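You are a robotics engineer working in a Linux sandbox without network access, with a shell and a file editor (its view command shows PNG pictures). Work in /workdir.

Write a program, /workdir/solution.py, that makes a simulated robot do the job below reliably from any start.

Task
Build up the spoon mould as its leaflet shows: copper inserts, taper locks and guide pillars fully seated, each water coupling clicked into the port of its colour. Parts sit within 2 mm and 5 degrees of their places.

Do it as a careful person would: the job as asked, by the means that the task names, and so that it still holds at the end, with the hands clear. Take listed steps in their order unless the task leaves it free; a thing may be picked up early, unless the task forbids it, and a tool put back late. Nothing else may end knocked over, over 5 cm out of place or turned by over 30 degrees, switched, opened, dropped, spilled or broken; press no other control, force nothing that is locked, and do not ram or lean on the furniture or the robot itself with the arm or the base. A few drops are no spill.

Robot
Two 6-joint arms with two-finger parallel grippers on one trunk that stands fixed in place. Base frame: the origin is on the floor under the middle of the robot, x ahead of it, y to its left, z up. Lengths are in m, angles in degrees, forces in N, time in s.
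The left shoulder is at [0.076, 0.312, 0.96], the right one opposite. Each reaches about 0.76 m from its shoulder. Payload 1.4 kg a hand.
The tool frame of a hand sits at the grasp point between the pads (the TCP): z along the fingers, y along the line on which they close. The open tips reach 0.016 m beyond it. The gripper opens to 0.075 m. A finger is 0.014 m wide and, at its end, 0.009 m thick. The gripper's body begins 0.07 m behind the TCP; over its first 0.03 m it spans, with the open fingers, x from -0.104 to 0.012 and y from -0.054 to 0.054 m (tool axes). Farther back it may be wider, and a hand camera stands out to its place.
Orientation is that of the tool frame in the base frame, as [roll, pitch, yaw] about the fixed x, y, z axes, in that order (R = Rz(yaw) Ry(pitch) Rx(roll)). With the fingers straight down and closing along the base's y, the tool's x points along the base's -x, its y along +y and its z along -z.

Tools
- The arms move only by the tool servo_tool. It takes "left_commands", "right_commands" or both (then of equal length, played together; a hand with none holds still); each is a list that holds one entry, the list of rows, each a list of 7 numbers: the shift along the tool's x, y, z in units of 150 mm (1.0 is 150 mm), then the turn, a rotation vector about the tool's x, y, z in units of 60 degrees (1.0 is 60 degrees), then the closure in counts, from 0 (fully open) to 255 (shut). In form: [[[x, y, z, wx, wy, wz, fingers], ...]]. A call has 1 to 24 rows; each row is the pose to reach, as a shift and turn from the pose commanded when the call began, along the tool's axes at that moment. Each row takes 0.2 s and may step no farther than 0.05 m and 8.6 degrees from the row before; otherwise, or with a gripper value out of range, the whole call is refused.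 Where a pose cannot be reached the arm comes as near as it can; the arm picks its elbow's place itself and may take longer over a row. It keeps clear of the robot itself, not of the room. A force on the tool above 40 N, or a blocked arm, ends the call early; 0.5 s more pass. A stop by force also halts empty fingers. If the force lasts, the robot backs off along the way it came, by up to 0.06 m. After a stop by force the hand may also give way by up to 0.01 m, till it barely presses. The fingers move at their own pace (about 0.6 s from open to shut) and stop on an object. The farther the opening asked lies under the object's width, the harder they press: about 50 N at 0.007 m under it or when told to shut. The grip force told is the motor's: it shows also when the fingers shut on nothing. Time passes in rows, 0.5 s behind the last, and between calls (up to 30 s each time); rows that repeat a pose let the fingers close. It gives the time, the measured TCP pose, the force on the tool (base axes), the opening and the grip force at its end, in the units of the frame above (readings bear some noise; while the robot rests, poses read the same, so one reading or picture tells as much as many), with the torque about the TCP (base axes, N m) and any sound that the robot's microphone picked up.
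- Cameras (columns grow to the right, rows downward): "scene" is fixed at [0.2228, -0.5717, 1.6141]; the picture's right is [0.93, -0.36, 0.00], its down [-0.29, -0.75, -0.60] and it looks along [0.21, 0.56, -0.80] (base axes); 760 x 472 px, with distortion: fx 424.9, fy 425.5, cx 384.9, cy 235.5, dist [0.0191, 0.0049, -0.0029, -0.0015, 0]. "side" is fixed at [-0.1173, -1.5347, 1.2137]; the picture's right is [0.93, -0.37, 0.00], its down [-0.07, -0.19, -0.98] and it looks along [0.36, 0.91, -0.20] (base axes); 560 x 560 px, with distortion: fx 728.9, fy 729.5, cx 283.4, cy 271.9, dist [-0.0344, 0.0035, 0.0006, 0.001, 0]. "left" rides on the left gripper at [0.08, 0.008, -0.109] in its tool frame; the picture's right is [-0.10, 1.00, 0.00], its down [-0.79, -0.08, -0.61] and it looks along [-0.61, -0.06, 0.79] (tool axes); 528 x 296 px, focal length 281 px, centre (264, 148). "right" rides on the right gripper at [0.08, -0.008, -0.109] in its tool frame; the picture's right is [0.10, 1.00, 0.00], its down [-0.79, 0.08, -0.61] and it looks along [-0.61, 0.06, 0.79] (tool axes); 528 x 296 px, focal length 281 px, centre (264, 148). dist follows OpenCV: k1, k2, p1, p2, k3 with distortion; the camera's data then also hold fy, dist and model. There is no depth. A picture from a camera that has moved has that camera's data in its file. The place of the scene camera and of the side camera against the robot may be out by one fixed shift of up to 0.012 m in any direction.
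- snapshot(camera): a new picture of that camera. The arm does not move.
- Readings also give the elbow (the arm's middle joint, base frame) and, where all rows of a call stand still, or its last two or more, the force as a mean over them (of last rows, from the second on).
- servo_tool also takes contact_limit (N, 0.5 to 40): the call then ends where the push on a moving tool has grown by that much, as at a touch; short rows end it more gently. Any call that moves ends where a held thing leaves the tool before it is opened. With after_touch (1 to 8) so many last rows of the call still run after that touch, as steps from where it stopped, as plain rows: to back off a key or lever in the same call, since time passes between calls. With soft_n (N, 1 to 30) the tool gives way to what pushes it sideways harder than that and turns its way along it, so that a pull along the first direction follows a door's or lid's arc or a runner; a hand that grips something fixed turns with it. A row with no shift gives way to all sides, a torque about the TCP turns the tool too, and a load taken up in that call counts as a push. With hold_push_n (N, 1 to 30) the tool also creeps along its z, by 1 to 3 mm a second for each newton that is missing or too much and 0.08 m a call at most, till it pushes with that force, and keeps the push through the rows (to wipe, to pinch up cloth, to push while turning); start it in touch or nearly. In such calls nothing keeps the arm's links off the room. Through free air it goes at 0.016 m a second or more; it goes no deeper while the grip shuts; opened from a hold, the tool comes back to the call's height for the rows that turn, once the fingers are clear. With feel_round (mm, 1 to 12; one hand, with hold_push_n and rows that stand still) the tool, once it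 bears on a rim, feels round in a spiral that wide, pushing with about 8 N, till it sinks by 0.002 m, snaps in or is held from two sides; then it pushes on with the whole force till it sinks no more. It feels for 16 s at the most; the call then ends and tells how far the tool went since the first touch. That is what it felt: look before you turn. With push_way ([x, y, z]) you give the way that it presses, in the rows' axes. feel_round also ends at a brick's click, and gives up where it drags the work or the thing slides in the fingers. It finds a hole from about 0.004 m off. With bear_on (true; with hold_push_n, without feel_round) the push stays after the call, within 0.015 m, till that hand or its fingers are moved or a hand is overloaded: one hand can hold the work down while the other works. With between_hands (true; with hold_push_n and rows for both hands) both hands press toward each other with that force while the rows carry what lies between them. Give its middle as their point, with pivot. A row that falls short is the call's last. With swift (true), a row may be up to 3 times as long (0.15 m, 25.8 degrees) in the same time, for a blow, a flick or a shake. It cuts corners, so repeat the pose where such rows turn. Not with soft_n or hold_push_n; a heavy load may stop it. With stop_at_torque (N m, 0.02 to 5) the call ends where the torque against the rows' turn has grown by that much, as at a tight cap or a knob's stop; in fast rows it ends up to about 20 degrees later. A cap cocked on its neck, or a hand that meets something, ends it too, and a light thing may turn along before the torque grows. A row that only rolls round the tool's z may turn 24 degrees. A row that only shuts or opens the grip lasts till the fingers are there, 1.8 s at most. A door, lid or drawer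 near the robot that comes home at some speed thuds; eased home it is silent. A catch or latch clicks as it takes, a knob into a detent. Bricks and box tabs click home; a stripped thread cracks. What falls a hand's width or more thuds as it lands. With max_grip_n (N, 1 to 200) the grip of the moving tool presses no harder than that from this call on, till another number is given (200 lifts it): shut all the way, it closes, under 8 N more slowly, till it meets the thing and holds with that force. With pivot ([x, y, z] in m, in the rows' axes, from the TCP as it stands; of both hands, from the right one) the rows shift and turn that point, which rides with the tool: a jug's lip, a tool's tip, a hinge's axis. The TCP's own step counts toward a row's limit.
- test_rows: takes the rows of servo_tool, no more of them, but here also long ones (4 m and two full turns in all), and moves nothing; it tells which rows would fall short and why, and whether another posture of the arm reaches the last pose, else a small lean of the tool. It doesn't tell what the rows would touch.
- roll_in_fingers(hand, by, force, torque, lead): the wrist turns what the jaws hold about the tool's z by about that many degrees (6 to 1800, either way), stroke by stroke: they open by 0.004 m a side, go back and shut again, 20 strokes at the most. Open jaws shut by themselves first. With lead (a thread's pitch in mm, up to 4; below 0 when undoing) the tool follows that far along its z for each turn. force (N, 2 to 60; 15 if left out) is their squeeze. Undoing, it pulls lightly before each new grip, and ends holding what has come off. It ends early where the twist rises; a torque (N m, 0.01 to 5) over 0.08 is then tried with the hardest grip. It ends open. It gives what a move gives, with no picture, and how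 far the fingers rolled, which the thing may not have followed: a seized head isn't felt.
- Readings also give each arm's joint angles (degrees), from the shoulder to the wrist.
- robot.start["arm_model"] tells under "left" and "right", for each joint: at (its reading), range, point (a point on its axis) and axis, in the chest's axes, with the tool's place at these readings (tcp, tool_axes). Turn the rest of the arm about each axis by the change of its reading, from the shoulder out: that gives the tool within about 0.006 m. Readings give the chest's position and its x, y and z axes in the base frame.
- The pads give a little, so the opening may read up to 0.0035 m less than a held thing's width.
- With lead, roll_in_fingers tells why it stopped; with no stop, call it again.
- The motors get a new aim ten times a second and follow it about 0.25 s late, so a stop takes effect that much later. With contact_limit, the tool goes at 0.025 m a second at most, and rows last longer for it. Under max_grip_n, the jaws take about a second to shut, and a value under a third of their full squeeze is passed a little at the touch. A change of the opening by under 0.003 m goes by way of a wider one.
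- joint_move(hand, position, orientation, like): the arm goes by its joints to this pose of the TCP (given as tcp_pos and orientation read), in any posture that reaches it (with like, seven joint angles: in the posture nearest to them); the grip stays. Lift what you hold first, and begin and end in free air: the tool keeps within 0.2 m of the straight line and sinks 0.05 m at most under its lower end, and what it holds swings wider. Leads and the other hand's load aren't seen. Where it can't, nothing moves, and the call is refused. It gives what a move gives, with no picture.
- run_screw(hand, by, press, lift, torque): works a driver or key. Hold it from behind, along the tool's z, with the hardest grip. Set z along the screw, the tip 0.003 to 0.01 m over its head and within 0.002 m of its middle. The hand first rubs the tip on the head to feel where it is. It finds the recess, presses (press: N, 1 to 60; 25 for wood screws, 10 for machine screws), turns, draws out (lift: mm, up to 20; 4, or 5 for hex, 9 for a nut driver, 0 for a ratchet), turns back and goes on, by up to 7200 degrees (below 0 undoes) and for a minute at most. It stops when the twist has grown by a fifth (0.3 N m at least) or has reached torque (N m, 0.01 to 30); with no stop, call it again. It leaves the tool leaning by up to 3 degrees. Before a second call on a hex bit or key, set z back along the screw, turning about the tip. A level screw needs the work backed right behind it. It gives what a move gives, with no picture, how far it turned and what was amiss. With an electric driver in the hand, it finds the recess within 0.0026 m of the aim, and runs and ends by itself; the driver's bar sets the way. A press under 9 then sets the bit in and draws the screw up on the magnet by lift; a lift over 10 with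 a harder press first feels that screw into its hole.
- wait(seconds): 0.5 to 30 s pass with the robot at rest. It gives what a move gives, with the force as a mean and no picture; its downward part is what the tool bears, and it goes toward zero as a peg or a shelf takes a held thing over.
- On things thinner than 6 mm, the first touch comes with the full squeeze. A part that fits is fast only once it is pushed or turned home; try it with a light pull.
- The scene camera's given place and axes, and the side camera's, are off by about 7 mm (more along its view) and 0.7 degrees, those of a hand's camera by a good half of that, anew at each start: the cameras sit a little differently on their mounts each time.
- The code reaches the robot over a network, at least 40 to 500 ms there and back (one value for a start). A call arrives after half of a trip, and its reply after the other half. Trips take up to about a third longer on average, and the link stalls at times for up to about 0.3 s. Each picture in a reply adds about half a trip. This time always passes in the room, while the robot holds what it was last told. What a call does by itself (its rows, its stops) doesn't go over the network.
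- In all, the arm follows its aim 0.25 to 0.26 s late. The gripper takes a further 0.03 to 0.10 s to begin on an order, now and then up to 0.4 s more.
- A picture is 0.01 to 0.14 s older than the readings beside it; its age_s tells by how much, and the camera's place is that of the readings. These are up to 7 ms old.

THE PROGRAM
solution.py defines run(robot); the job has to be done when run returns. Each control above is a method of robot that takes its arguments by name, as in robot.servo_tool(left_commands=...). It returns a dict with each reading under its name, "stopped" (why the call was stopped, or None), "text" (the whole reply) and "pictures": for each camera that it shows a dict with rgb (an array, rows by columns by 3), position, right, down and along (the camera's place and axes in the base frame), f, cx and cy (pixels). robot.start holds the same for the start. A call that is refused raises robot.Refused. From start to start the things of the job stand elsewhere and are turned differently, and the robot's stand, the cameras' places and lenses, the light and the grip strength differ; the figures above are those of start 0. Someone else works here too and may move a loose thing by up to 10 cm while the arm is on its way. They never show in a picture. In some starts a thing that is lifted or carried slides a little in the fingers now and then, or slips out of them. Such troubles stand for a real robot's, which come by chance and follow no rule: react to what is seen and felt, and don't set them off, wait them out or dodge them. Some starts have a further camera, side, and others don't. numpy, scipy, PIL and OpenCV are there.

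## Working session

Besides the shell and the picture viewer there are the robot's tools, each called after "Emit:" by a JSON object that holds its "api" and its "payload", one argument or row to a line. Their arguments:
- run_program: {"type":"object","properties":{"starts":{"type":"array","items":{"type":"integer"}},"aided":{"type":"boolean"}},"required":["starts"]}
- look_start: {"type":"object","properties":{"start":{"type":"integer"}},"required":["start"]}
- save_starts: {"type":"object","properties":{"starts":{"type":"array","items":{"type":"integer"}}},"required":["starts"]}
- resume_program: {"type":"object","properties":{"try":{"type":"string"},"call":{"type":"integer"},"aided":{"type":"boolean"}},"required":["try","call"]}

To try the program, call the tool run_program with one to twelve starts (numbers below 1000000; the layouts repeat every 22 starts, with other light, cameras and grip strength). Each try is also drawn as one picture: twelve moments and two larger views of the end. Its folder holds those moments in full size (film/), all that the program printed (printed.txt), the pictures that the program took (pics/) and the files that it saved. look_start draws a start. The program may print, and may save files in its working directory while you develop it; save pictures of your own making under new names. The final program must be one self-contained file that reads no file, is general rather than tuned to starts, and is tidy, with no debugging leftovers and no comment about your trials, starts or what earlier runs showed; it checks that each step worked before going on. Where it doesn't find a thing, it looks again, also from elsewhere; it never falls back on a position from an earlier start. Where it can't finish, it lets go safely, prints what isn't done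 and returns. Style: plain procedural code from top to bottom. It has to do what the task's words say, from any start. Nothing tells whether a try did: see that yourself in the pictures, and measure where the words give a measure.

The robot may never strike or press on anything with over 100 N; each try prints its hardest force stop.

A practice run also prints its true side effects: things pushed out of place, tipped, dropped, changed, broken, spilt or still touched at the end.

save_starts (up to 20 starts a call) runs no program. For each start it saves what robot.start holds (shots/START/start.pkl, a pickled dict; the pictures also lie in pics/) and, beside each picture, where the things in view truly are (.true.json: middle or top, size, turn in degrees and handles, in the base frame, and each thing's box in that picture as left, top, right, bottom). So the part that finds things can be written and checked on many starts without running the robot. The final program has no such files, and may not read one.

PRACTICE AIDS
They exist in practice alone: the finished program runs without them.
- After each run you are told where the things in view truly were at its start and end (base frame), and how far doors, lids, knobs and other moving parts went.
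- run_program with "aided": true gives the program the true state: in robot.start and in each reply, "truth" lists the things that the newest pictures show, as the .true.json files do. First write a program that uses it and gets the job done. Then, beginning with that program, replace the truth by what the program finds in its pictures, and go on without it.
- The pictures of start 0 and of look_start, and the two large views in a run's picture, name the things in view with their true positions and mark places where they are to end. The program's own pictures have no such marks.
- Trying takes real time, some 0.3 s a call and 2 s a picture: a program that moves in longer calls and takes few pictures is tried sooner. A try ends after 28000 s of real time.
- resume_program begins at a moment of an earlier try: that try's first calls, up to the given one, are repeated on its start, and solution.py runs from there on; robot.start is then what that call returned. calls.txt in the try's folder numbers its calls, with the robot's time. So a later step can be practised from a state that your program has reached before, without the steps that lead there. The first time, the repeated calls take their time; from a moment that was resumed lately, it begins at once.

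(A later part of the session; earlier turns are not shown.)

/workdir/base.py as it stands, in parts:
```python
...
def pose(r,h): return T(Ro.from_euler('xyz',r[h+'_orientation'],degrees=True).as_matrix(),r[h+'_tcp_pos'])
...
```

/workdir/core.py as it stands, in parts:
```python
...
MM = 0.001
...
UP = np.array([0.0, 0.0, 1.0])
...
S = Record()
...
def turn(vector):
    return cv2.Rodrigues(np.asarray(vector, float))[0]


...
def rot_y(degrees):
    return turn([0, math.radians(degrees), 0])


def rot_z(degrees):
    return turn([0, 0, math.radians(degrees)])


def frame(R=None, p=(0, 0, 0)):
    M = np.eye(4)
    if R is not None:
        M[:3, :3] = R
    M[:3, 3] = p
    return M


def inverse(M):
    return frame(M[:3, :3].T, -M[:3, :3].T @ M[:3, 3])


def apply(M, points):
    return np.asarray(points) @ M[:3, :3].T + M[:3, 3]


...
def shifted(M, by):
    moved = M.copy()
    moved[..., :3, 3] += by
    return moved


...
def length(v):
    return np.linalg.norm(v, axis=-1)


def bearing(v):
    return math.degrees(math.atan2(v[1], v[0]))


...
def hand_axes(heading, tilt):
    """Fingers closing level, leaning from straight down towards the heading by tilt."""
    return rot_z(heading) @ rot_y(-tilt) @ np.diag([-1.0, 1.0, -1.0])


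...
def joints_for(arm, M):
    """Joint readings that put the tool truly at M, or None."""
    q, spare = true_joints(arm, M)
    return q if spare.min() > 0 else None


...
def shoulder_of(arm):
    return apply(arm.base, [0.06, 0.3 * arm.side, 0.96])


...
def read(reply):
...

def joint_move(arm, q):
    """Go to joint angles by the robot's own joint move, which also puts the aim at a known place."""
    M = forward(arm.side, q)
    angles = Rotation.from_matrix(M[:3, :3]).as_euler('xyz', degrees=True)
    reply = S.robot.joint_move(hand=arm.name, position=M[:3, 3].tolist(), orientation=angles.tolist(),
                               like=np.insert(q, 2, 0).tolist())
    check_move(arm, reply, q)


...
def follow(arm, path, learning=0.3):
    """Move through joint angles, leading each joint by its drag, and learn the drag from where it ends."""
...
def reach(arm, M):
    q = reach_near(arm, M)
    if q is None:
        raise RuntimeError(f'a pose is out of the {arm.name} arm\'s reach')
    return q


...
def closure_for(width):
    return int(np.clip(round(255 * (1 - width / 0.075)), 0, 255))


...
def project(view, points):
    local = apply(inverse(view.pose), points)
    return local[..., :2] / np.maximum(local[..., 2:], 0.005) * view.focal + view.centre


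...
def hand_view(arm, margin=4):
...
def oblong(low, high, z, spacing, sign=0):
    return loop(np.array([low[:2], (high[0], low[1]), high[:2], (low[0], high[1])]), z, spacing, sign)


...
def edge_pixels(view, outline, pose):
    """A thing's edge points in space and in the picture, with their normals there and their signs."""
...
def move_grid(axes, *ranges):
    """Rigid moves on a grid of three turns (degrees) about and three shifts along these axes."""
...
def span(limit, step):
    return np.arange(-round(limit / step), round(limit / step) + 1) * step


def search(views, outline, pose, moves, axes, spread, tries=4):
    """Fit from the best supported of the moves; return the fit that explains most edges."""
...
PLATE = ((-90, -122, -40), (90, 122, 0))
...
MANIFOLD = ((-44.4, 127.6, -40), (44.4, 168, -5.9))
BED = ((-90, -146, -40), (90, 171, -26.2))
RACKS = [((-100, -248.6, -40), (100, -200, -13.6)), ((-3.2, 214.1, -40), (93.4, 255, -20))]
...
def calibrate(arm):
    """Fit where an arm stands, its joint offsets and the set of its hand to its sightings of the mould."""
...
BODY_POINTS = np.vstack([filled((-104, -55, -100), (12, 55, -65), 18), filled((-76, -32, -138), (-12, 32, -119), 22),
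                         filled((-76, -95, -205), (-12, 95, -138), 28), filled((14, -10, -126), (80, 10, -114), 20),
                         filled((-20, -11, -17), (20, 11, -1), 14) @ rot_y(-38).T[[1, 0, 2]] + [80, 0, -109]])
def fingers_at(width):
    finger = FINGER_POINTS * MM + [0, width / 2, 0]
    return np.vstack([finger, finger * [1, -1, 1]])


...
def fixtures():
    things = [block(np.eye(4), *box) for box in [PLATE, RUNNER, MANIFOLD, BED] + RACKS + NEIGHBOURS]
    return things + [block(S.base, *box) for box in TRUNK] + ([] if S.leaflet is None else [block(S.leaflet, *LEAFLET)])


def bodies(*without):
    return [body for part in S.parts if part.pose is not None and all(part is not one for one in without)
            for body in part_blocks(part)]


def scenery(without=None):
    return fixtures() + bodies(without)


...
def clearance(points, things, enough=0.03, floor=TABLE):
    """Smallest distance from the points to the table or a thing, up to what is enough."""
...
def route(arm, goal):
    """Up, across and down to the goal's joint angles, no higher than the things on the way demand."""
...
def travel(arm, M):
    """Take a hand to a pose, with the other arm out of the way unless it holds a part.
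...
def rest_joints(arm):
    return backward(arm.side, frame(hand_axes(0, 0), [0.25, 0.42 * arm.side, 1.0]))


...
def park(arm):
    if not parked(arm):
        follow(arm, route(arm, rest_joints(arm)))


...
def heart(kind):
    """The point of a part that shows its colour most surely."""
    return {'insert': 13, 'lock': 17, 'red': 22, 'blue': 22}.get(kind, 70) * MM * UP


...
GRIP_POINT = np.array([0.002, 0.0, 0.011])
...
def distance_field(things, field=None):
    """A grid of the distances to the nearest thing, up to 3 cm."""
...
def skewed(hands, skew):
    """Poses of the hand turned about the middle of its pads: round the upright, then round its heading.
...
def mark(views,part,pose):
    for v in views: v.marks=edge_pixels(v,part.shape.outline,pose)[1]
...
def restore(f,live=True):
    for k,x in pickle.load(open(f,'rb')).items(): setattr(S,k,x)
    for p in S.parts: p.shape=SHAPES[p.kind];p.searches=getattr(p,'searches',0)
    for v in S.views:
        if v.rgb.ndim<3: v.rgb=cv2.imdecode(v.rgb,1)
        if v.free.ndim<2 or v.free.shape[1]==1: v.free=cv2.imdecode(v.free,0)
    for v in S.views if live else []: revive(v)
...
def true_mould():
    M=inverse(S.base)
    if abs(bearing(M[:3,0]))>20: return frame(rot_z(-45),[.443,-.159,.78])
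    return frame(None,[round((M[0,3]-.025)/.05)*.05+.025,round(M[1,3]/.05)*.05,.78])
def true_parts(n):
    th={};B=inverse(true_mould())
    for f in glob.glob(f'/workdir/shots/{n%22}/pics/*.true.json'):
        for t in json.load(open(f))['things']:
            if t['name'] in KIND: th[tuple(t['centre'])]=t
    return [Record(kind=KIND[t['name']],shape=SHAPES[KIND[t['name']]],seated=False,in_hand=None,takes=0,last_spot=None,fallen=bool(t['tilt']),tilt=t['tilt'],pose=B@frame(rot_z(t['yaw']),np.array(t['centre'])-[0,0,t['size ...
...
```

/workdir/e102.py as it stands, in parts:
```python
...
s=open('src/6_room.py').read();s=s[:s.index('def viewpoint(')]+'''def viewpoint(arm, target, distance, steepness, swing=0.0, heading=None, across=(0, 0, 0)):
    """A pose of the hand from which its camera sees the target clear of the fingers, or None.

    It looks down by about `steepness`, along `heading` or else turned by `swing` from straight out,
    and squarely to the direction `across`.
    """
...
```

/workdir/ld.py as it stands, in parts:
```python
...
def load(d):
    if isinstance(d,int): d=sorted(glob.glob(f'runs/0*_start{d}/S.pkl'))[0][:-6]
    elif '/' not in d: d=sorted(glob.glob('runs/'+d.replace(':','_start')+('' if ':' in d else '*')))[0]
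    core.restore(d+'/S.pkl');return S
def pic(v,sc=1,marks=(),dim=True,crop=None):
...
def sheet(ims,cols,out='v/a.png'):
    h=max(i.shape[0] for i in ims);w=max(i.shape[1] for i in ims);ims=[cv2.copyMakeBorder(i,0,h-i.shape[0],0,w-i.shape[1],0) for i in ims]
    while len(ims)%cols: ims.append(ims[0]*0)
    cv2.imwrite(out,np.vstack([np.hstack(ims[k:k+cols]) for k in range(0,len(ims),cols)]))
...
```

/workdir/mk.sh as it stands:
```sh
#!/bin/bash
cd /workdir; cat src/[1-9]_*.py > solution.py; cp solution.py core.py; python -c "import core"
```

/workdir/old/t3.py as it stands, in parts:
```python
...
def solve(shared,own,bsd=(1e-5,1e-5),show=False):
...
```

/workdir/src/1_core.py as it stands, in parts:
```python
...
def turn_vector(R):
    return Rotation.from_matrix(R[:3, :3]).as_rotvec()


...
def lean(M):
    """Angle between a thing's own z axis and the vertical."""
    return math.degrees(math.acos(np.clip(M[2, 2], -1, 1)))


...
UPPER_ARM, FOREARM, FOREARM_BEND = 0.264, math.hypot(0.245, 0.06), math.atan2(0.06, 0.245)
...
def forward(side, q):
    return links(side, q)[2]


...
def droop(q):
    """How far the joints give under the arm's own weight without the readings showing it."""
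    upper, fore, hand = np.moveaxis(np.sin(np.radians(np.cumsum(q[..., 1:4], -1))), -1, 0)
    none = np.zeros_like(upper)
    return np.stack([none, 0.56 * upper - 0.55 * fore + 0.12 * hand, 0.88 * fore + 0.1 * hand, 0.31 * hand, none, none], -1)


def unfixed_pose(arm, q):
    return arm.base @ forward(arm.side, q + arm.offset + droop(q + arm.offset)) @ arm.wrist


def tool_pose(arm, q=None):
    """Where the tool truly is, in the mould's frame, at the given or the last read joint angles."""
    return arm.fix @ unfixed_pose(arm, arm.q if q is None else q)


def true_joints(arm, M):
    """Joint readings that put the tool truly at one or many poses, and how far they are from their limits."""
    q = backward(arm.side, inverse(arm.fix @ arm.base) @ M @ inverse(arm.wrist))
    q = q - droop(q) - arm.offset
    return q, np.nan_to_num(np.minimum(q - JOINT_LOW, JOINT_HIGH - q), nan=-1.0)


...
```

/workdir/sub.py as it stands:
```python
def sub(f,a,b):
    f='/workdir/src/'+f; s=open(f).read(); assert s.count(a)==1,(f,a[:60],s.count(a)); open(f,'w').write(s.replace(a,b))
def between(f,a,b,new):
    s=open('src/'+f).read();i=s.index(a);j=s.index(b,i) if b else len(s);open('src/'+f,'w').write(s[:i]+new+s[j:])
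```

View /workdir/v/a.png

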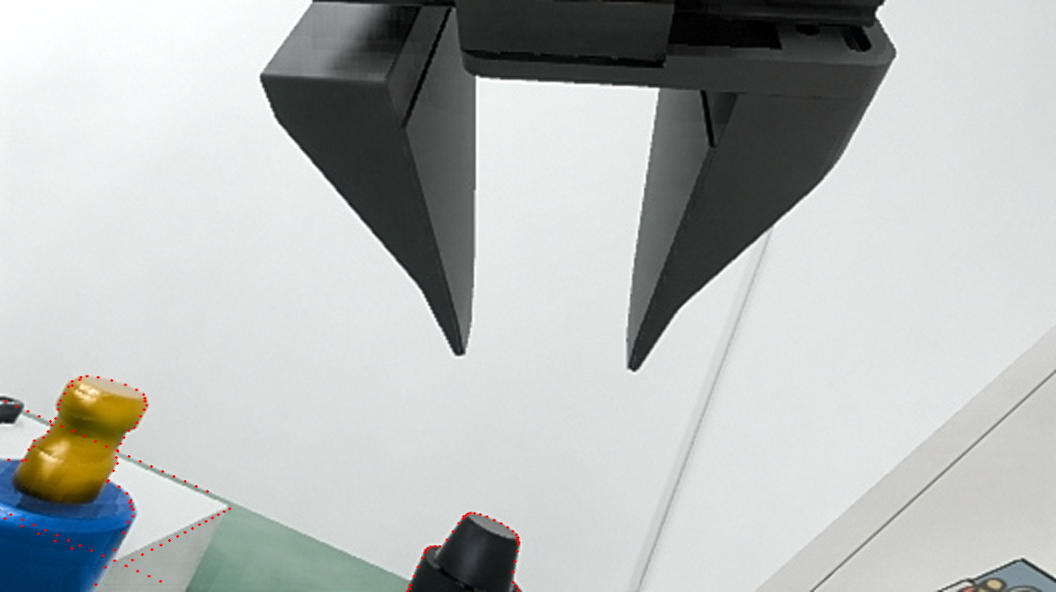

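```bash
cd /workdir && grep snapshot runs/030_start172/calls.txt | sed -n '15,19p'; python - <<'E'
import sys;sys.path.insert(0,'/workdir')
from ld import *
core.restore('runs/030_start172/S0.pkl',False);print(len(S.views),S.clock)
print([(p.kind,p.pose[:2,3]*1000) for p in true_parts(18)])
E
cat > exp.py <<'E'
R=S.robot;restore('/workdir/runs/030_start172/S0.pkl',False);S.robot=R;S.views=[];read(R.start)
S.parts=true_parts(18);S.field=distance_field(fixtures());S.caution=.03
lock=max((p for p in S.parts if p.kind=='lock'),key=lambda p:p.pose[0,3])
arm=S.arms[0];arm.closure=closure_for(.043)
head=bearing(lock.pose[:3,3]-shoulder_of(arm))
def look(tag):
    v=hand_view(arm);pose=lock.pose;mid=apply(pose,heart('lock'));ray=mid-v.pose[:3,3];el=-bearing([length(ray[:2]),ray[2]])
    axes=frame(rot_z(bearing(ray))@rot_y(el),mid)
    f=search([v],lock.shape.outline,pose,move_grid(axes,0,0,0,0,span(.008,.002),span(.008,.002)),axes,[.5,.5,1.5,.02,.003,.003],3)
    e=(apply(f.pose,heart('lock'))-mid)@axes[:3,:3]/MM;mark([v],lock,f.pose)
    print(tag,'q',v.q,'aim',arm.aim[1:4],'range %.0f'%(length(ray)/MM),e,'%.2f'%f.share,f.count)
for d,tilt,h in ((90,45,45),(60,45,45),(45,45,45),(70,60,45),(40,60,45),(20,60,45),(10,60,45),(0,60,45),(0,60,30),(20,60,30),(40,60,30)):
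    M=frame(hand_axes(head-10,tilt),lock.pose[:3,3]+UP*(.031+h*MM)-rot_z(head)[:,0]*d*MM)@frame(p=-GRIP_POINT)
    if joints_for(arm,M) is None: print('no',d,tilt);continue
    arm.fix=np.eye(4);park(S.arms[1]);follow(arm,route(arm,reach(arm,M)));look(f'{d} {tilt} {h} follow')
    joint_move(arm,arm.aim);look('     joint_move')
    read(R.wait(seconds=2));look('     waited')
E
./mk.sh
```

```text
48 144.4 s snapshot
51 150.9 s snapshot
54 157.0 s snapshot
59 198.7 s snapshot
68 218.3 s snapshot
17 156.8
[('blue', array([-167.,  235.])), ('insert', array([-166., -205.])), ('insert', array([-155., -135.])), ('insert', array([-155.,  -56.])), ('red', array([-99., 131.])), ('insert', array([-91., 231.])), ('thick', array([ -86., -266.])), ('lock', array([-78., 294.])), ('pillar', array([ -49., -346.])), ('pillar', array([  47., -188.])), ('pillar', array([116., -43.])), ('lock', array([215., 252.]))]
```

Emit:
{"api": "resume_program", "payload": {
  "try": "030_start172",
  "call": 54
}}

```text
start 172: the program ran to its end; ended at 245 s after 67 calls; force stops 0; side effects: none; picture: runs/031_start172/film.png
truly, at the start (base frame, m): cavity insert middle [0.484, 0.281, 0.752], turned -8.0 degrees; cavity insert middle [0.42, -0.006, 0.752], turned -53.0 degrees; cavity insert middle [0.409, -0.155, 0.752], turned -154.0 degrees; cavity insert middle [0.42, -0.085, 0.752], turned 6.0 degrees; guide pillar middle [0.526, -0.296, 0.778], turned -5.0 degrees; guide pillar middle [0.622, -0.138, 0.778], turned 171.0 degrees; guide pillar middle [0.691, 0.007, 0.778], turned -87.0 degrees; thick guide pillar middle [0.489, -0.216, 0.778], turned -76.0 degrees; taper lock middle [0.79, 0.302, 0.757], turned -151.0 degrees; taper lock middle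 [0.497, 0.344, 0.757], turned 39.0 degrees; blue water coupling middle [0.408, 0.285, 0.763], turned -110.0 degrees; red water coupling middle [0.476, 0.181, 0.763], turned 33.0 degrees; blue hose plug middle [0.396, -0.388, 0.747], turned 180.0 degrees; yellow hose plug middle [0.436, -0.388, 0.747], turned 180.0 degrees; blue hose plug middle [0.476, -0.388, 0.747], turned 180.0 degrees; yellow hose plug middle [0.516, -0.388, 0.747], turned 180.0 degrees
truly, at the end (base frame, m): cavity insert middle [0.484, 0.281, 0.752], turned -8.0 degrees; cavity insert middle [0.42, -0.006, 0.752], turned -53.0 degrees; cavity insert middle [0.409, -0.155, 0.752], turned -154.0 degrees; cavity insert middle [0.42, -0.085, 0.752], turned 6.0 degrees; guide pillar middle [0.526, -0.296, 0.778], turned -5.0 degrees; guide pillar middle [0.622, -0.138, 0.778], turned 171.0 degrees; guide pillar middle [0.691, 0.007, 0.778], turned -87.0 degrees; thick guide pillar middle [0.489, -0.216, 0.778], turned -76.0 degrees; taper lock middle [0.79, 0.302, 0.757], turned -151.0 degrees; taper lock middle [0.497, 0.344, 0.757], turned 39.0 degrees; blue water coupling middle [0.408, 0.285, 0.763], turned -110.0 degrees; red water coupling middle [0.476, 0.181, 0.763], turned 33.0 degrees; mould leaflet middle [0.815, 0.049, 0.873], turned -90.0 degrees; blue hose plug middle [0.396, -0.388, 0.747], turned 180.0 degrees; yellow hose plug middle [0.436, -0.388, 0.747], turned 180.0 degrees; blue hose plug middle [0.476, -0.388, 0.747], turned 180.0 degrees
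     waited q [ -2.5  63.1  67.1 -14.7  78.8  -8.1] aim [ 64.5  67.8 -16.3] range 189 [ 5.   1.4 -1. ] 0.92 83
END [t=241 real=193 cpu=6 m=249 v=33]
```

```bash
cd /workdir && cut -c1-170 runs/031_start172/log.txt
```

```text
90 45 45 follow q [-1.8 55.9 65.5  9.3 80.8 -9.5] aim [57.8 66.3  7.4] range 250 [ 4.4  2.6 -0.5] 1.00 81
     joint_move q [-1.7 55.9 65.8  8.9 80.8 -9.4] aim [57.8 66.3  7.4] range 249 [ 4.7  0.8 -1.2] 1.00 81
     waited q [-1.7 55.9 65.8  8.9 80.7 -9.4] aim [57.8 66.3  7.4] range 249 [ 4.4  0.5 -0.6] 1.00 81
60 45 45 follow q [ -1.7  65.3  48.   17.3  81.1 -10. ] aim [66.9 46.4 18.6] range 220 [ 3.8  1.  -4.5] 1.00 81
     joint_move q [ -1.7  65.4  47.3  17.4  81.1 -10.1] aim [66.9 46.4 18.6] range 220 [ 5.   1.6 -0.1] 1.00 81
     waited q [ -1.7  65.4  47.2  17.4  81.2 -10.1] aim [66.9 46.4 18.6] range 219 [4.7 1.8 0. ] 1.00 81
45 45 45 follow q [-1.7 71.9 36.9 21.  81.2 -9.4] aim [73.7 32.9 22.4] range 202 [8.7 3.1 6.3] 1.00 80
     joint_move q [-1.7 71.9 34.4 20.9 81.2 -9.4] aim [73.7 32.9 22.4] range 199 [9.3 3.  0.9] 0.97 74
     waited q [-1.7 71.9 34.3 20.9 81.2 -9.4] aim [73.7 32.9 22.4] range 199 [9.7 3.1 1.9] 0.95 75
70 60 45 follow q [ -2.4  54.8  79.1 -18.4  78.4  -7.5] aim [ 56.2  80.8 -20.6] range 219 [ 1.1  0.8 -4.6] 0.95 79
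     joint_move q [ -2.4  54.8  79.7 -19.1  78.4  -7.4] aim [ 56.2  80.8 -20.6] range 219 [ 3.7  1.  -0.6] 0.96 83
     waited q [ -2.5  54.8  79.8 -19.1  78.3  -7.4] aim [ 56.2  80.8 -20.6] range 220 [ 4.8  1.2 -0.2] 0.86 83
40 60 45 follow q [ -2.5  61.2  66.1 -11.9  78.9  -7.8] aim [ 62.6  67.8 -14.2] range 192 [ 2.1  2.2 -0.8] 0.97 60
     joint_move q [ -2.5  61.3  66.2 -12.2  78.9  -7.9] aim [ 62.6  67.8 -14.2] range 191 [ 2.7  2.3 -0.6] 0.98 61
     waited q [ -2.5  61.3  66.4 -12.2  78.9  -7.9] aim [ 62.6  67.8 -14.2] range 192 [ 3.2  2.4 -0.6] 0.95 63
20 60 45 follow q [-2.3 66.1 56.2 -7.1 78.9 -7.2] aim [68.  57.1 -8.9] range 174 [ 3.3  0.1 -1.1] 1.00 48
     joint_move q [-2.3 66.1 56.2 -7.3 78.9 -7.2] aim [68.  57.1 -8.9] range 173 [ 4.3  0.2 -0.2] 0.96 49
     waited q [-2.3 66.1 56.5 -7.6 78.8 -7.2] aim [68.  57.1 -8.9] range 173 [ 4.1  0.  -0.3] 0.94 51
10 60 45 follow q [-2.3 69.3 49.4 -3.4 78.8 -7.9] aim [71.3 50.5 -5.6] range 165 [ 5.4  0.7 -0.7] 0.95 40
     joint_move q [-2.3 69.4 49.4 -3.6 78.8 -8. ] aim [71.3 50.5 -5.6] range 164 [6.1 0.9 0.4] 0.98 40
     waited q [-2.3 69.5 49.4 -3.6 78.8 -8. ] aim [71.3 50.5 -5.6] range 164 [ 5.7  1.  -0.3] 0.98 42
0 60 45 follow q [-2.3 73.3 42.9 -2.4 78.8 -7.3] aim [75.2 40.  -1.8] range 151 [6.  1.3 0.1] 0.92 38
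     joint_move q [-2.3 73.3 41.9 -2.7 78.8 -7.3] aim [75.2 40.  -1.8] range 149 [11.9  1.  -2.9] 1.00 17
     waited q [-2.3 73.3 41.6 -2.7 78.8 -7.3] aim [75.2 40.  -1.8] range 148 [12.1  1.5  0.1] 1.00 17
0 60 30 follow q [-2.3 75.2 41.7 -1.8 78.8 -8. ] aim [76.8 42.9 -0.4] range 150 [ 6.5  2.1 -0.1] 0.92 72
     joint_move q [-2.3 75.4 42.2 -1.6 78.8 -8. ] aim [76.8 42.9 -0.4] range 152 [7.5 2.2 0.4] 0.81 84
     waited q [-2.3 75.5 42.3 -1.6 78.8 -7.9] aim [76.8 42.9 -0.4] range 152 [ 8.3  2.2 -0. ] 0.80 86
20 60 30 follow q [-2.3 68.1 56.8 -9.5 78.8 -7.4] aim [ 69.8  57.2 -10.9] range 170 [ 3.9  0.6 -1.9] 0.84 82
     joint_move q [-2.3 68.1 56.8 -9.7 78.8 -7.4] aim [ 69.8  57.2 -10.9] range 170 [ 4.7  0.7 -1.1] 0.84 81
     waited q [-2.3 68.1 56.9 -9.8 78.8 -7.4] aim [ 69.8  57.2 -10.9] range 170 [ 4.5  0.8 -0.9] 0.86 85
40 60 30 follow q [ -2.4  63.   67.  -14.4  78.8  -8.1] aim [ 64.5  67.8 -16.3] range 189 [ 3.7  1.7 -2.1] 0.92 83
     joint_move q [ -2.5  63.   67.  -14.5  78.8  -8.1] aim [ 64.5  67.8 -16.3] range 189 [ 3.6  1.6 -1.7] 0.95 83
     waited q [ -2.5  63.1  67.1 -14.7  78.8  -8.1] aim [ 64.5  67.8 -16.3] range 189 [ 5.   1.4 -1. ] 0.92 83
END [t=241 real=193 cpu=6 m=249 v=33]
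```

```bash
cd /workdir && cat > t65.py <<'E'
from ld import *
ims=[]
load('031:172');T=true_parts(18)
for k in (2,8,11,26):
        v=S.views[k];m=[]
        for p in T:
            if apply(inverse(v.pose),p.pose[:3,3])[2]>.03: m.append((edge_pixels(v,p.shape.outline,p.pose)[1],(255,0,0)))
        E=np.vstack([oblong(lo,hi,z,3)[:,:3] for lo,hi in RACKS[1:]+[MANIFOLD,BED,PLATE] for z in (hi[2],)])*MM
        E=E[apply(inverse(v.pose),E)[:,2]>.02]
        m.append((project(v,E),(0,255,0)))
        print(v.q,v.pose[:3,3]*1000)
        ims+=[pic(v,1.4,m,dim=False)]
sheet(ims,2)
a=S.arms[0];print(a.calibration,[s.q.round() for s in a.sights])
E
python t65.py
```

```text
[-1.7  55.87 65.79  8.91 80.68 -9.44] [-15.01 283.5   66.37]
[-1.7  71.86 34.3  20.88 81.21 -9.4 ] [ 40.97 285.67  67.3 ]
[ -2.51  54.83  79.76 -19.08  78.34  -7.45] [  3.34 284.85  25.25]
[-2.33 75.47 42.34 -1.64 78.83 -7.94] [ 69.91 287.66   5.74]
[ 0.73  0.18 -0.28  1.58 -0.25 -0.56 -0.33  0.43  0.16  2.13  0.19  0.87 -0.04  0.15 -0.06  0.29 -0.22  0.01] [array([22., 23., 77., 66., 89., -1.]), array([  9.,  18.,  84.,  73.,  89., -29.]), array([-1., 33., 67., 76., 89., 14.]), array([ 3., 48., 51., 62., 91.,  3.]), array([40., 31., 66., 73., 88., -3.]), array([ 20.,  46.,  54.,  55.,  85., -14.]), array([  26.,   58.,   50.,   62.,  113., -104.]), array([ 31.,  24., 108.,  13., 108.,  29.]), array([  7.,  35.,  86.,  40.,  69., -55.])]
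```

View /workdir/v/a.png

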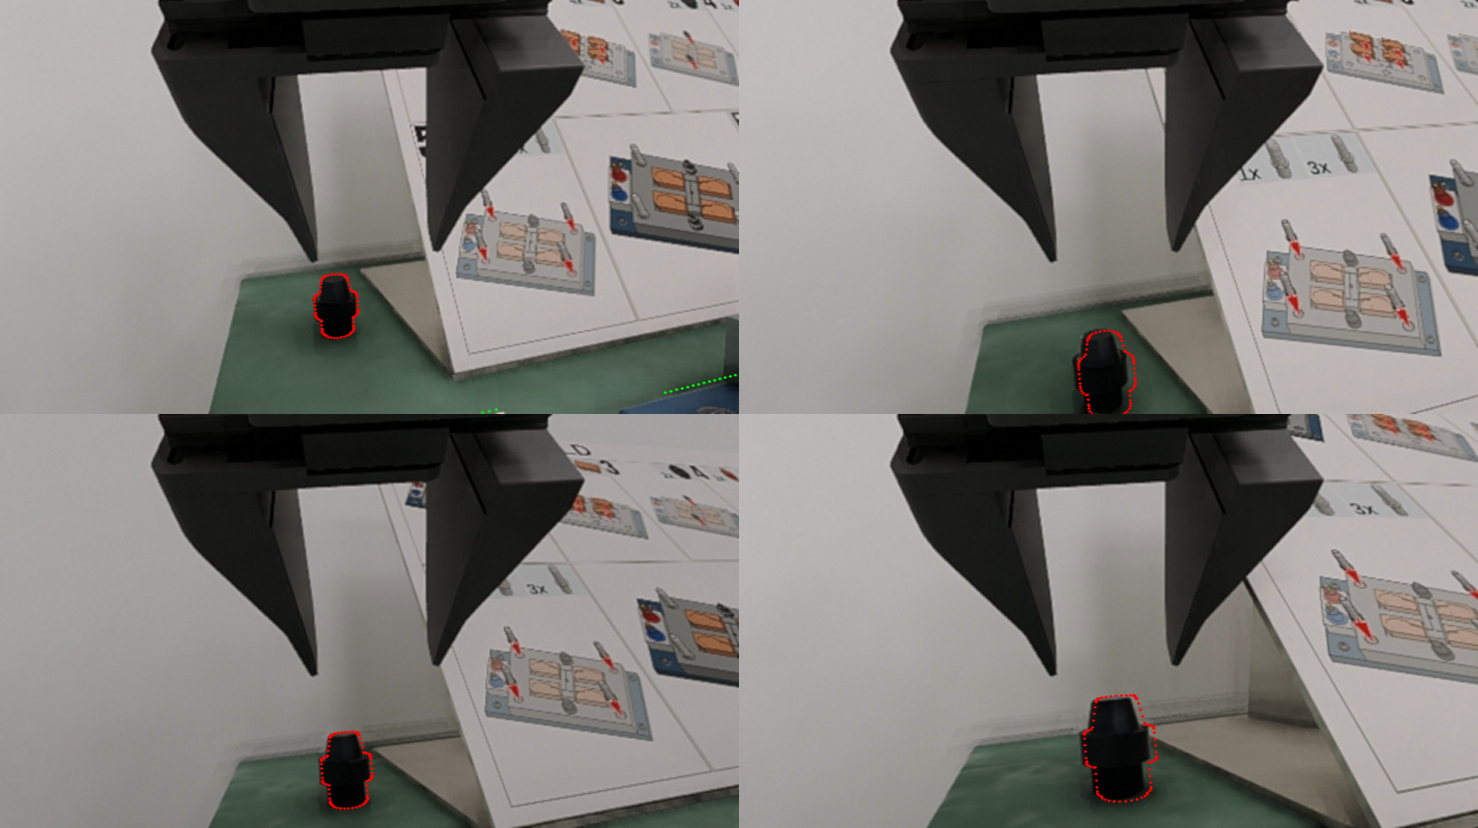

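```bash
cd /workdir && cat > t68.py <<'E'
from ld import *
np.set_printoptions(precision=1)
load('031:172');V=S.views[2::3]
sift=cv2.SIFT_create(contrastThreshold=.015);F=[]
for v in V:
    g=cv2.resize(cv2.cvtColor(v.rgb,cv2.COLOR_RGB2GRAY),None,fx=2,fy=2,interpolation=cv2.INTER_CUBIC)
    k,d=sift.detectAndCompute(g,cv2.resize(v.free,None,fx=2,fy=2,interpolation=cv2.INTER_NEAREST));F.append(((np.array([p.pt for p in k])+.25)/2-.5,d))
# tracks by pairwise matches
par={}
def root(a):
    while par.setdefault(a,a)!=a: a=par[a]
    return a
for i in range(len(V)):
    for j in range(i):
        for m,n in cv2.BFMatcher().knnMatch(F[i][1],F[j][1],k=2):
            if m.distance<.55*n.distance: par[root((i,m.queryIdx))]=root((j,m.trainIdx))
T={}
for a in list(par): T.setdefault(root(a),[]).append(a)
T=[t for t in T.values() if len(t)>=4 and len({a[0] for a in t})==len(t)]
def tri(t):
    A=np.zeros((3,3));b=np.zeros(3)
    for i,k in t:
        v=V[i];r=v.pose[:3,:3]@np.r_[(F[i][0][k]-v.centre)/v.focal,1];r/=length(r);P=np.eye(3)-np.outer(r,r);A+=P;b+=P@v.pose[:3,3]
    return np.linalg.solve(A,b)
X=np.array([tri(t) for t in T]);ok=[max(length(project(V[i],x)-F[i][0][k]) for i,k in t)<12 and x[0]<.4 and x[0]>.1 for t,x in zip(T,X)]
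T=[t for t,o in zip(T,ok) if o];X=X[ok];print(len(T))
I=np.array([(n,i) for n,t in enumerate(T) for i,k in t]);U=np.array([F[i][0][k] for t in T for i,k in t]);N=len(V)
def res(z):
    D=z[:6*N].reshape(N,6);P=z[6*N:].reshape(-1,3)*MM
    C=np.array([inverse(shifted(frame(turn(np.radians(d[:3]))@v.pose[:3,:3],v.pose[:3,3]),d[3:]*MM)) for d,v in zip(D,V)])[I[:,1]]
    L=np.einsum('nij,nj->ni',C[:,:3,:3],P[I[:,0]])+C[:,:3,3];e=L[:,:2]/L[:,2:]*V[0].focal+V[0].centre-U
    w=np.array([1 if v.q[2]>60 else .05 for v in V])[:,None]
    return np.r_[(e/(1+(e*e).sum(1,keepdims=True)/.5)**.4).ravel()/.4,(D*w/[.12,.12,.12,.7,.7,.7]).ravel()]
z=least_squares(res,np.r_[np.zeros(6*N),X.ravel()/MM],max_nfev=40).x
for i,(v,d) in enumerate(zip(V,z[:6*N].reshape(N,6))): print(v.q[1:4],(I[:,1]==i).sum(),d)
E
time python t68.py | cut -c1-200
```

```text
284
[55.9 65.8  8.9] 60 [ 0.2 -0.   0.1 -0.1  0.6  0.2]
[65.4 47.2 17.4] 113 [ 0.  -0.1  0.1 -2.8 -0.   0.1]
[71.9 34.3 20.9] 129 [ 0.2 -0.5 -0.  -9.9  0.2  0.6]
[ 54.8  79.8 -19.1] 128 [ 0.1  0.1  0.1  0.3 -0.2 -0.3]
[ 61.3  66.4 -12.2] 208 [-0.1 -0.1 -0.1 -0.  -0.4 -0.1]
[66.1 56.5 -7.6] 181 [ 0.1 -0.   0.  -1.2  1.4  0.6]
[69.5 49.4 -3.6] 172 [-0.  -0.1  0.  -2.6  0.8  0.9]
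[73.3 41.6 -2.7] 91 [-0.  -0.3 -0.1 -3.8  0.8  1.1]
[75.5 42.3 -1.6] 140 [-0.1 -0.  -0.  -5.1  0.5  0.1]
[68.1 56.9 -9.8] 171 [-0.  -0.  -0.1 -1.   0.8  0.1]
[ 63.1  67.1 -14.7] 185 [-0.1  0.  -0.  -0.1  0.1  0.2]
real	1m33.725s
user	2m10.602s
sys	0m4.895s
```

```bash
cd /workdir && cat > t69.py <<'E'
from ld import *
np.set_printoptions(precision=1)
for f in sorted(glob.glob('runs/0[23]*/S0.pkl')):
    s=pickle.load(open(f,'rb'));S.base=s['base'];M=true_mould();n=int(f.split('start')[1][:-7])
    print(f[5:-7],n%22,end=' ')
    for a in s['arms']:
        sh=np.array([.06,.3*a.side,.96]);print((apply(M@a.base,sh)-sh)/MM,a.offset[1:5],end=' | ')
    print()
E
python t69.py | sort -k2 -n | cut -c1-200
```

```text
030_start154 0 [14.3  4.3 -2.2] [ 0.5  0.6  2.2 -2.7] | [11.4  1.5 -0.8] [0.5 0.6 1.4 0.3] | 
030_start155 1 [11.9  1.5 -1.5] [1.  0.1 2.1 0.1] | [18.6  2.4  0.4] [0.7 1.  2.7 0.7] | 
026_start136 4 [15.5 -3.9 -3.7] [0.3 0.1 3.2 2.4] | [14.  -3.3 -3.2] [ 0.5  0.4  2.6 -1.7] | 
030_start158 4 [14.3 -4.  -1.2] [ 0.9 -0.1  3.1  2.4] | [14.4 -3.6 -2. ] [ 0.7 -0.1  2.9 -1.8] | 
025_start115 5 [ 3.6  0.6 -0. ] [ 0.9  0.2 -0.2 -1.4] | [15.7  0.2 -3.1] [0.3 0.5 2.5 0.9] | 
025_start117 7 [-8.  -1.1 -0.9] [ 0.7 -0.4 -2.3 -0. ] | [ 2.3  1.8 -2.1] [ 0.3  0.4 -0.6  1.8] | 
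026_start139 7 [-8.  -1.1 -0.6] [ 0.7 -0.5 -2.1  0. ] | [ 2.4  1.6 -0.8] [ 0.4  0.4 -0.6  1.8] | 
025_start120 10 [ 7.2  1.8 -2.3] [0.3 0.2 0.9 1.4] | [11.   1.  -1.7] [0.5 0.6 1.5 1.1] | 
025_start121 11 [-8.3 -1.3 -0.9] [ 0.8  0.2 -2.8 -1.6] | [ 4.6 -2.1 -1.4] [ 0.6  0.2  0.1 -0.8] | 
026_start143 11 [-8.3  0.3 -0.6] [ 1.  -0.1 -2.7 -1.7] | [ 5.8 -2.5 -1.5] [ 0.5  0.7 -0.1 -0.5] | 
025_start123 13 [-6.9 -0.6 -1. ] [ 0.9 -0.1 -2.2  0.2] | [12.6  0.1 -2.9] [ 0.6 -0.1  2.6  0.1] | 
026_start145 13 [-6.6 -0.7 -1.1] [ 0.9 -0.2 -2.1  0.3] | [11.5  0.9 -1.7] [ 0.9 -0.3  2.6  0. ] | 
025_start124 14 [ 1.9  0.7 -2.1] [ 0.4  0.1 -0.3 -0.4] | [-7.8  6.2 -1.9] [ 0.6 -0.2 -2.1  3.5] | 
020_start15 15 [14.6  2.1 -2. ] [ 1.   0.2  3.3 -1.2] | [-18.   -0.4   0.1] [-0.   0.7 -5.6 -0.4] | 
026_start147 15 [15.8 -2.4 -1.7] [ 0.4  0.5  3.  -1.1] | [-18.3   0.3   0.3] [ 0.2  0.2 -5.9 -0.2] | 
030_start169 15 [17.9  0.3 -2.8] [ 0.3  0.7  2.9 -1.2] | [-19.1   0.4   1.2] [ 0.4  0.3 -5.9 -0.2] | 
020_start16 16 [5.1 2.9 0.5] [ 1.3  0.4  0.6 -1.8] | [-4.9  4.1 -0.9] [ 0.5  0.5 -1.7  2.3] | 
026_start148 16 [ 7.3  2.5 -1.1] [ 0.6  0.5  0.3 -1.7] | [-3.   6.3 -0.9] [-0.2  0.4 -1.9  2.6] | 
030_start170 16 [ 7.5  2.5 -0.3] [ 0.6  0.6  0.3 -2. ] | [-3.3  6.6 -0.7] [-0.1  0.1 -1.6  2.6] | 
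020_start17 17 [ 6.4 -0.6 -0.4] [1.4 0.3 1.4 2.5] | [11.7 -1.1 -2.2] [ 0.8  0.8  2.1 -0.5] | 
020_start18 18 [17.8  2.4 -1.4] [1.2 0.3 4.  0.2] | [-6.5  0.  -0.3] [ 0.6  0.3 -1.9  0.4] | 
026_start150 18 [20.   2.  -2.6] [0.6 0.2 3.9 0.3] | [-5.4  1.3  0.8] [ 0.4  0.1 -2.2  0.3] | 
030_start172 18 [19.6  0.1 -1.7] [0.8 0.3 3.8 0.3] | [-3.9  1.8 -0.2] [-0.2  0.7 -2.4  0.4] | 
020_start19 19 [ 3.8  0.1 -1. ] [1.  0.4 0.5 1.2] | [-12.6  -1.9   0.1] [ 1.1 -0.4 -2.5 -1.8] | 
020_start20 20 [-1.6  2.1  0.5] [ 0.9  0.1 -0.5 -1.2] | [-11.2  -0.5  -0.3] [ 0.9 -0.1 -2.3 -1.3] | 
020_start21 21 [-9.1 -2.7  0.9] [ 1.2  0.2 -2.5  0.5] | [-7.8 -4.2 -0.5] [ 1.1 -0.1 -1.6 -1.2] | 
```

```bash
cd /workdir && rm exp.py && cp -r src bak/src_run030 && python - <<'E'
from sub import *
between('1_core.py','def unfixed_pose','def tool_pose','''def shortfall(arm, q, undo=False):
    """Change of the joints by which an arm falls short of its readings as its elbow straightens, or the reverse.

    The readings are off by a shift that goes with the wrist's offsets, and a straight elbow cannot make that up.
    """
    swing, bend = np.radians(q[..., 0]), np.radians(q[..., 2]) - FOREARM_BEND
    shift = (0.0039 * arm.offset[3] + 0.0033) * np.cos(swing) + 0.0015 * arm.offset[4] * np.sin(swing)
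    shift, slack = shift * np.sin(np.radians(q[..., 1]) + bend / 2) / (UPPER_ARM + FOREARM), 1 - np.cos(bend / 2)
    if undo:
        slack = (slack + np.sqrt(np.where(slack > np.abs(shift), slack ** 2 - shift ** 2, np.nan))) / 2
    else:
        slack = slack + np.minimum(shift ** 2 / (4 * slack + 1e-9), np.abs(shift))
    return np.degrees(2 * np.arccos(1 - slack) - bend)[..., None] * [0, -0.49, 1, -0.51, 0, 0]


def unfixed_pose(arm, q):
    q = q + arm.offset + droop(q + arm.offset)
    return arm.base @ forward(arm.side, q + shortfall(arm, q)) @ arm.wrist


''')
sub('1_core.py','''    q = q - droop(q) - arm.offset
''','''    q = q + shortfall(arm, q, True)
    q = q - droop(q) - arm.offset
''')
E
./mk.sh; cat > t67.py <<'E'
from ld import *
rows=[]
for d in sorted(f[:-6] for f in glob.glob('runs/030_*/S.pkl')):
    core.restore(d+'/S.pkl',False)
    for a in S.arms: calibrate(a)
    for k,v in enumerate(S.views):
        if not getattr(v,'placed',None) or v.placed.count<80: continue
        if hasattr(v,'state') and any(h is not None for _,_,h in pickle.loads(v.state)): continue
        a=v.arm;M=unfixed_pose(a,v.q)@a.mount;out=rot_z(bearing(M[:3,3]-shoulder_of(a)))
        e=(v.pose-M)[:3,3]@out/MM;r=np.degrees(turn_vector(v.pose@inverse(M)))@out
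        rows.append([abs(3.9*a.offset[3]+3.3),180-lean(M@inverse(a.mount)),v.q[2],*e,*r,k<17])
    if d[-3:] in('169','172'):
        for v in S.views[41:42] if d[-3:]=='169' else S.views[50:52]: print((unfixed_pose(v.arm,v.q)@v.arm.mount-v.pose)[:3,3]/MM,true_joints(v.arm,tool_pose(v.arm,v.q))[0]-v.q)
R=np.array(rows);np.set_printoptions(precision=1)
for big in (0,1):
    for lo in (30,45,60,90,120):
        m=(R[:,2]>=lo)&(R[:,2]<lo+(15 if lo<60 else 30))&((R[:,0]>10)==big)
        if m.any(): print(big,lo,m.sum(),int(R[m,9].sum()),R[m,3:9].mean(0),R[m,3:9].std(0))
s=pickle.load(open('shots/15/start.pkl','rb'));print([(j['range']) for j in s['arm_model']['right']['joints']] if 'joints' in s['arm_model']['right'] else s['arm_model']['right'])
E
python t67.py
```

```text
[-4.89 -8.99  0.33] [ 0.   -1.19  2.42 -1.22  0.    0.  ]
[-5.04 -1.04  0.91] [ 0.   -0.    0.01  0.    0.    0.  ]
[-5.95 -1.07  0.82] [ 0.   -0.    0.01  0.    0.   -0.  ]
0 30 11 3 [-0.5 -0.   0.3 -0.   0.  -0. ] [0.7 0.5 0.3 0.1 0.2 0.1]
0 45 25 7 [-0.3  0.1  0.4 -0.   0.  -0. ] [0.5 1.  0.6 0.1 0.1 0.1]
0 60 34 19 [ 0.   0.1 -0.  -0.  -0.  -0. ] [0.4 0.5 0.5 0.1 0.1 0.1]
0 90 17 3 [ 0.1 -0.1 -0.3  0.   0.   0. ] [0.4 0.5 0.6 0.1 0.1 0.1]
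0 120 7 1 [-0.1 -0.2 -0.6  0.   0.1  0.1] [0.7 0.9 0.5 0.1 0.1 0.1]
1 30 11 3 [-0.7 -0.3  0.4 -0.1  0.1 -0. ] [0.5 0.8 0.6 0.1 0.1 0.2]
1 45 63 16 [-0.3 -0.1  0.2 -0.   0.   0. ] [0.7 0.8 0.8 0.2 0.1 0.1]
1 60 66 32 [ 0.1  0.  -0.2 -0.  -0.   0. ] [0.7 0.8 0.9 0.1 0.1 0.1]
1 90 60 14 [ 0.1 -0.  -0.4 -0.1  0.   0.1] [0.6 0.5 0.7 0.1 0.1 0.1]
1 120 16 3 [-0.2 -0.1 -0.4 -0.1  0.1  0.1] [0.8 0.6 0.6 0.1 0.1 0.1]
{'at': [28.22, 10.46, 0.0, 94.59, 75.77, 89.04, 27.32], 'range': [[-148.0, 173.0], [-88.0, 118.0], [0.0, 0.0], [2.0, 175.0], [-88.0, 88.0], [2.0, 178.0], [-118.0, 118.0]], 'point': [[0.06, -0.3, -0.0409], [0.0776, -0.2905, 0.0], [0.0776, -0.2905, 0.0], [0.1199, -0.2679, 0.2596], [0.3421, -0.1486, 0.2539], [0.3759, -0.1305, 0.1794], [0.3404, -0.1489, 0.1446]], 'axis': [[0.0, 0.0, 1.0], [-0.4728, 0.8812, 0.0], [0.0, 0.0, 0.0], [-0.4728, 0.8812, 0.0], [-0.4728, 0.8812, 0.0], [-0.8811, -0.4728, 0.0144], [-0.0206, 0.008, -0.9998]], 'slides': [False, False, False, False, False, False, False], 'tcp': [0.2937, -0.1485, 0.0146], 'tool_axes': [[-0.9997, -0.0156, 0.0205], [-0.0154, 0.9998, 0.0084], [-0.0206, 0.008, -0.9998]]}
```

```bash
cd /workdir && grep snapshot runs/030_start169/calls.txt | sed -n '15,19p'; python - <<'E'
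import sys;sys.path.insert(0,'/workdir')
from ld import *
core.restore('runs/030_start169/S0.pkl',False);print(len(S.views),S.clock)
E
cat > exp.py <<'E'
R=S.robot;restore('/workdir/runs/030_start169/S0.pkl',False);S.robot=R;S.views=[];read(R.start)
S.parts=true_parts(15);S.field=distance_field(fixtures());S.caution=.03
lock=max((p for p in S.parts if p.kind=='lock'),key=lambda p:p.pose[0,3])
arm=S.arms[1];arm.closure=closure_for(.043);calibrate(arm)
head=bearing(lock.pose[:3,3]-shoulder_of(arm))
def look(tag):
    v=hand_view(arm);pose=lock.pose;mid=apply(pose,heart('lock'));ray=mid-v.pose[:3,3];el=-bearing([length(ray[:2]),ray[2]])
    axes=frame(rot_z(bearing(ray))@rot_y(el),mid)
    f=search([v],lock.shape.outline,pose,move_grid(axes,0,0,0,span(.03,.01),span(.012,.002),span(.02,.002)),axes,[.5,.5,1.5,.02,.003,.003],5)
    e=(apply(f.pose,heart('lock'))-mid)@axes[:3,:3]/MM;mark([v],lock,f.pose)
    print(tag,'q',v.q,'aim',arm.aim[1:4],'range %.0f'%(length(ray)/MM),e,'%.2f'%f.share,f.count,'model r,z',length((v.pose[:3,3]-shoulder_of(arm))[:2])/MM,v.pose[2,3]/MM)
M=frame(hand_axes(head+10,45),lock.pose[:3,3]+UP*.095-rot_z(head)[:,0]*.09)@frame(p=-GRIP_POINT)
travel(arm,M);look('first');q0=arm.q.copy()
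for q3 in (50,42,36,31,27,23,20,17):
    try:
        follow(arm,[q0+(q3-q0[2])*np.array([0,-.49,1,-.51,0,0])]*2,learning=0);read(R.wait(seconds=1));look(q3)
    except RuntimeError as e: print(e);break
E
./mk.sh
```

```text
48 158.6 s snapshot
51 163.2 s snapshot
54 168.1 s snapshot
57 203.2 s snapshot
66 219.8 s snapshot
17 168.0
```

Emit:
{"api": "resume_program", "payload": {
  "try": "030_start169",
  "call": 54
}}

```text
start 169: the program ran to its end; ended at 198 s after 27 calls; force stops 0; side effects: none; picture: runs/032_start169/film.png
truly, at the start (base frame, m): cavity insert middle [0.379, 0.028, 0.752], turned -152.0 degrees; cavity insert middle [0.489, 0.118, 0.752], turned -23.0 degrees; cavity insert middle [0.282, -0.105, 0.752], turned -31.0 degrees; cavity insert middle [0.322, -0.032, 0.752], turned 134.0 degrees; guide pillar middle [0.491, -0.282, 0.778], turned 53.0 degrees; guide pillar middle [0.424, -0.352, 0.778], turned 77.0 degrees; guide pillar middle [0.452, -0.002, 0.778], turned -70.0 degrees; thick guide pillar middle [0.403, -0.484, 0.778], turned -2.0 degrees; taper lock middle [0.57, 0.031, 0.757], turned 78.0 degrees; taper lock middle [0.74, -0.073, 0.757], turned -119.0 degrees; blue water coupling middle [0.647, -0.078, 0.763], turned 101.0 degrees; red water coupling middle [0.535, 0.073, 0.763], turned 57.0 degrees; blue hose plug middle [0.062, -0.399, 0.747], turned 135.0 degrees; yellow hose plug middle [0.034, -0.371, 0.747], turned 135.0 degrees; yellow hose plug middle [0.091, -0.427, 0.747], turned 135.0 degrees; mould leaflet middle [0.622, -0.336, 0.873], turned -135.0 degrees
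truly, at the end (base frame, m): cavity insert middle [0.379, 0.028, 0.752], turned -152.0 degrees; cavity insert middle [0.489, 0.118, 0.752], turned -23.0 degrees; cavity insert middle [0.282, -0.105, 0.752], turned -31.0 degrees; cavity insert middle [0.322, -0.032, 0.752], turned 134.0 degrees; guide pillar middle [0.491, -0.282, 0.778], turned 53.0 degrees; guide pillar middle [0.424, -0.352, 0.778], turned 77.0 degrees; guide pillar middle [0.452, -0.002, 0.778], turned -70.0 degrees; thick guide pillar middle [0.403, -0.484, 0.778], turned -2.0 degrees; taper lock middle [0.57, 0.031, 0.757], turned 78.0 degrees; taper lock middle [0.74, -0.073, 0.757], turned -119.0 degrees; blue water coupling middle [0.647, -0.078, 0.763], turned 101.0 degrees; red water coupling middle [0.535, 0.073, 0.763], turned 57.0 degrees; mould leaflet middle [0.622, -0.336, 0.873], turned -135.0 degrees
17 q [16.6 76.9 22.5 43.2 81.7 -7.7] aim [78.9 16.1 45.8] range 249 [ 8.  -1.2  4.1] 1.00 81 model r,z 508.14738533929403 74.81592985717836
END [t=196 real=148 cpu=3 m=168 v=9]
```

```bash
cd /workdir && cut -c1-190 runs/032_start169/log.txt
```

```text
first q [16.6 63.4 45.7 29.8 81.7 -7.7] aim [65.2 45.7 28.2] range 253 [ 1.4 -0.2 -0.2] 0.99 82 model r,z 511.9751912391368 92.47255644405678
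50 q [16.6 62.4 49.8 27.7 81.7 -7.7] aim [60.1 50.8 26.1] range 255 [ 1.9 -0.2 -0.6] 1.00 81 model r,z 506.0093997023931 83.75030942329877
42 q [16.6 65.  40.1 31.4 81.7 -7.7] aim [66.7 41.1 33.1] range 250 [ 0.3  0.1 -0.9] 1.00 35 model r,z 522.557476264566 103.89932647049517
36 q [16.6 67.  37.4 33.3 81.7 -7.8] aim [69.6 35.1 36.1] range 248 [-0.2 -0.2 -0. ] 1.00 54 model r,z 521.006434665823 97.78167245326742
31 q [16.6 70.1 31.1 36.4 81.7 -7.8] aim [72.1 30.1 38.7] range 248 [-2.7  0.1 -0.8] 1.00 52 model r,z 521.0907398536706 97.613882205182
27 q [16.6 72.1 28.  38.5 81.7 -7.8] aim [74.  26.1 40.7] range 251 [-2.8  0.4 -2. ] 0.97 79 model r,z 515.1036996343548 92.65100339948934
23 q [16.6 74.5 24.8 41.1 81.7 -7.8] aim [76.  22.1 42.8] range 250 [ 2.3 -0.5  3.3] 1.00 81 model r,z 512.4051129681872 85.60530706789764
20 q [16.6 76.9 22.3 43.2 81.7 -7.7] aim [77.4 19.1 44.3] range 249 [ 8.2 -1.3  6. ] 1.00 81 model r,z 508.7261120752534 75.65584576385214
17 q [16.6 76.9 22.5 43.2 81.7 -7.7] aim [78.9 16.1 45.8] range 249 [ 8.  -1.2  4.1] 1.00 81 model r,z 508.14738533929403 74.81592985717836
END [t=196 real=148 cpu=3 m=168 v=9]
```

```bash
cd /workdir && rm exp.py; cat > t64.py <<'E'
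from ld import *
for f,n in (('runs/030_start169/S1.pkl',15),('runs/030_start172/S1.pkl',18)):
    core.restore(f,False);S.failures=[]
    part=max((p for p in S.parts if p.kind=='lock'),key=lambda p:p.pose[0,3])
    for a in S.arms: a.fix=np.eye(4);a.q=rest_joints(a);calibrate(a)
    arm=S.arms[n==15];head=bearing(part.pose[:3,3]-shoulder_of(arm));things=scenery(part);blue=[p for p in S.parts if p.kind=='blue'][0]
    nob=fixtures()+bodies(part,blue)
    for h in (23,28,33,37):
      for c in (-60,-45,-30,-15,0,15,30,45,60):
        best=(-99,)
        for t in np.arange(50,82,1.5):
            for dh in range(-24,25,3):
                H=skewed(frame(hand_axes(head+dh,t),part.pose[:3,3]+UP*h*MM)@frame(p=-GRIP_POINT),(0,c))
                out=rot_z(head)[:,0];far=np.arange(-.012,.02,.001);ok=true_joints(arm,np.array([shifted(H,out*x) for x in far]))[1].min(1)>0
                if not ok.any(): continue
                m=far[ok].max()/MM
                if m<=best[0]: continue
                b=clearance(apply(H,BODY_POINTS*MM),nob)/MM;g=clearance(apply(H,fingers_at(.038)),nob)/MM
                if b>3 and g>0: best=(m,t,dh,b,g,clearance(apply(H,BODY_POINTS*MM),things)/MM)
        if best[0]>-6 and (n==15 or abs(c)<20): print(n,h,c,np.round(best,1))
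E
python t64.py
```

```text
15 37 -45 [-6.  56.  24.   3.2 10.2 -3.2]
18 23 0 [ -5.   59.  -12.    4.7   5.2   4.7]
18 28 0 [ -1.   60.5 -12.    5.5   8.3   5.5]
18 28 15 [  1.   59.  -24.    5.1   0.1   5.1]
18 33 0 [  3.   62.  -12.    6.4   8.7   6.4]
18 33 15 [  4.   60.5 -24.    6.1   0.8   6.1]
18 37 0 [  7.   63.5 -12.    6.3   9.4   6.3]
18 37 15 [  9.   62.  -21.    6.1   0.3   6.1]
```

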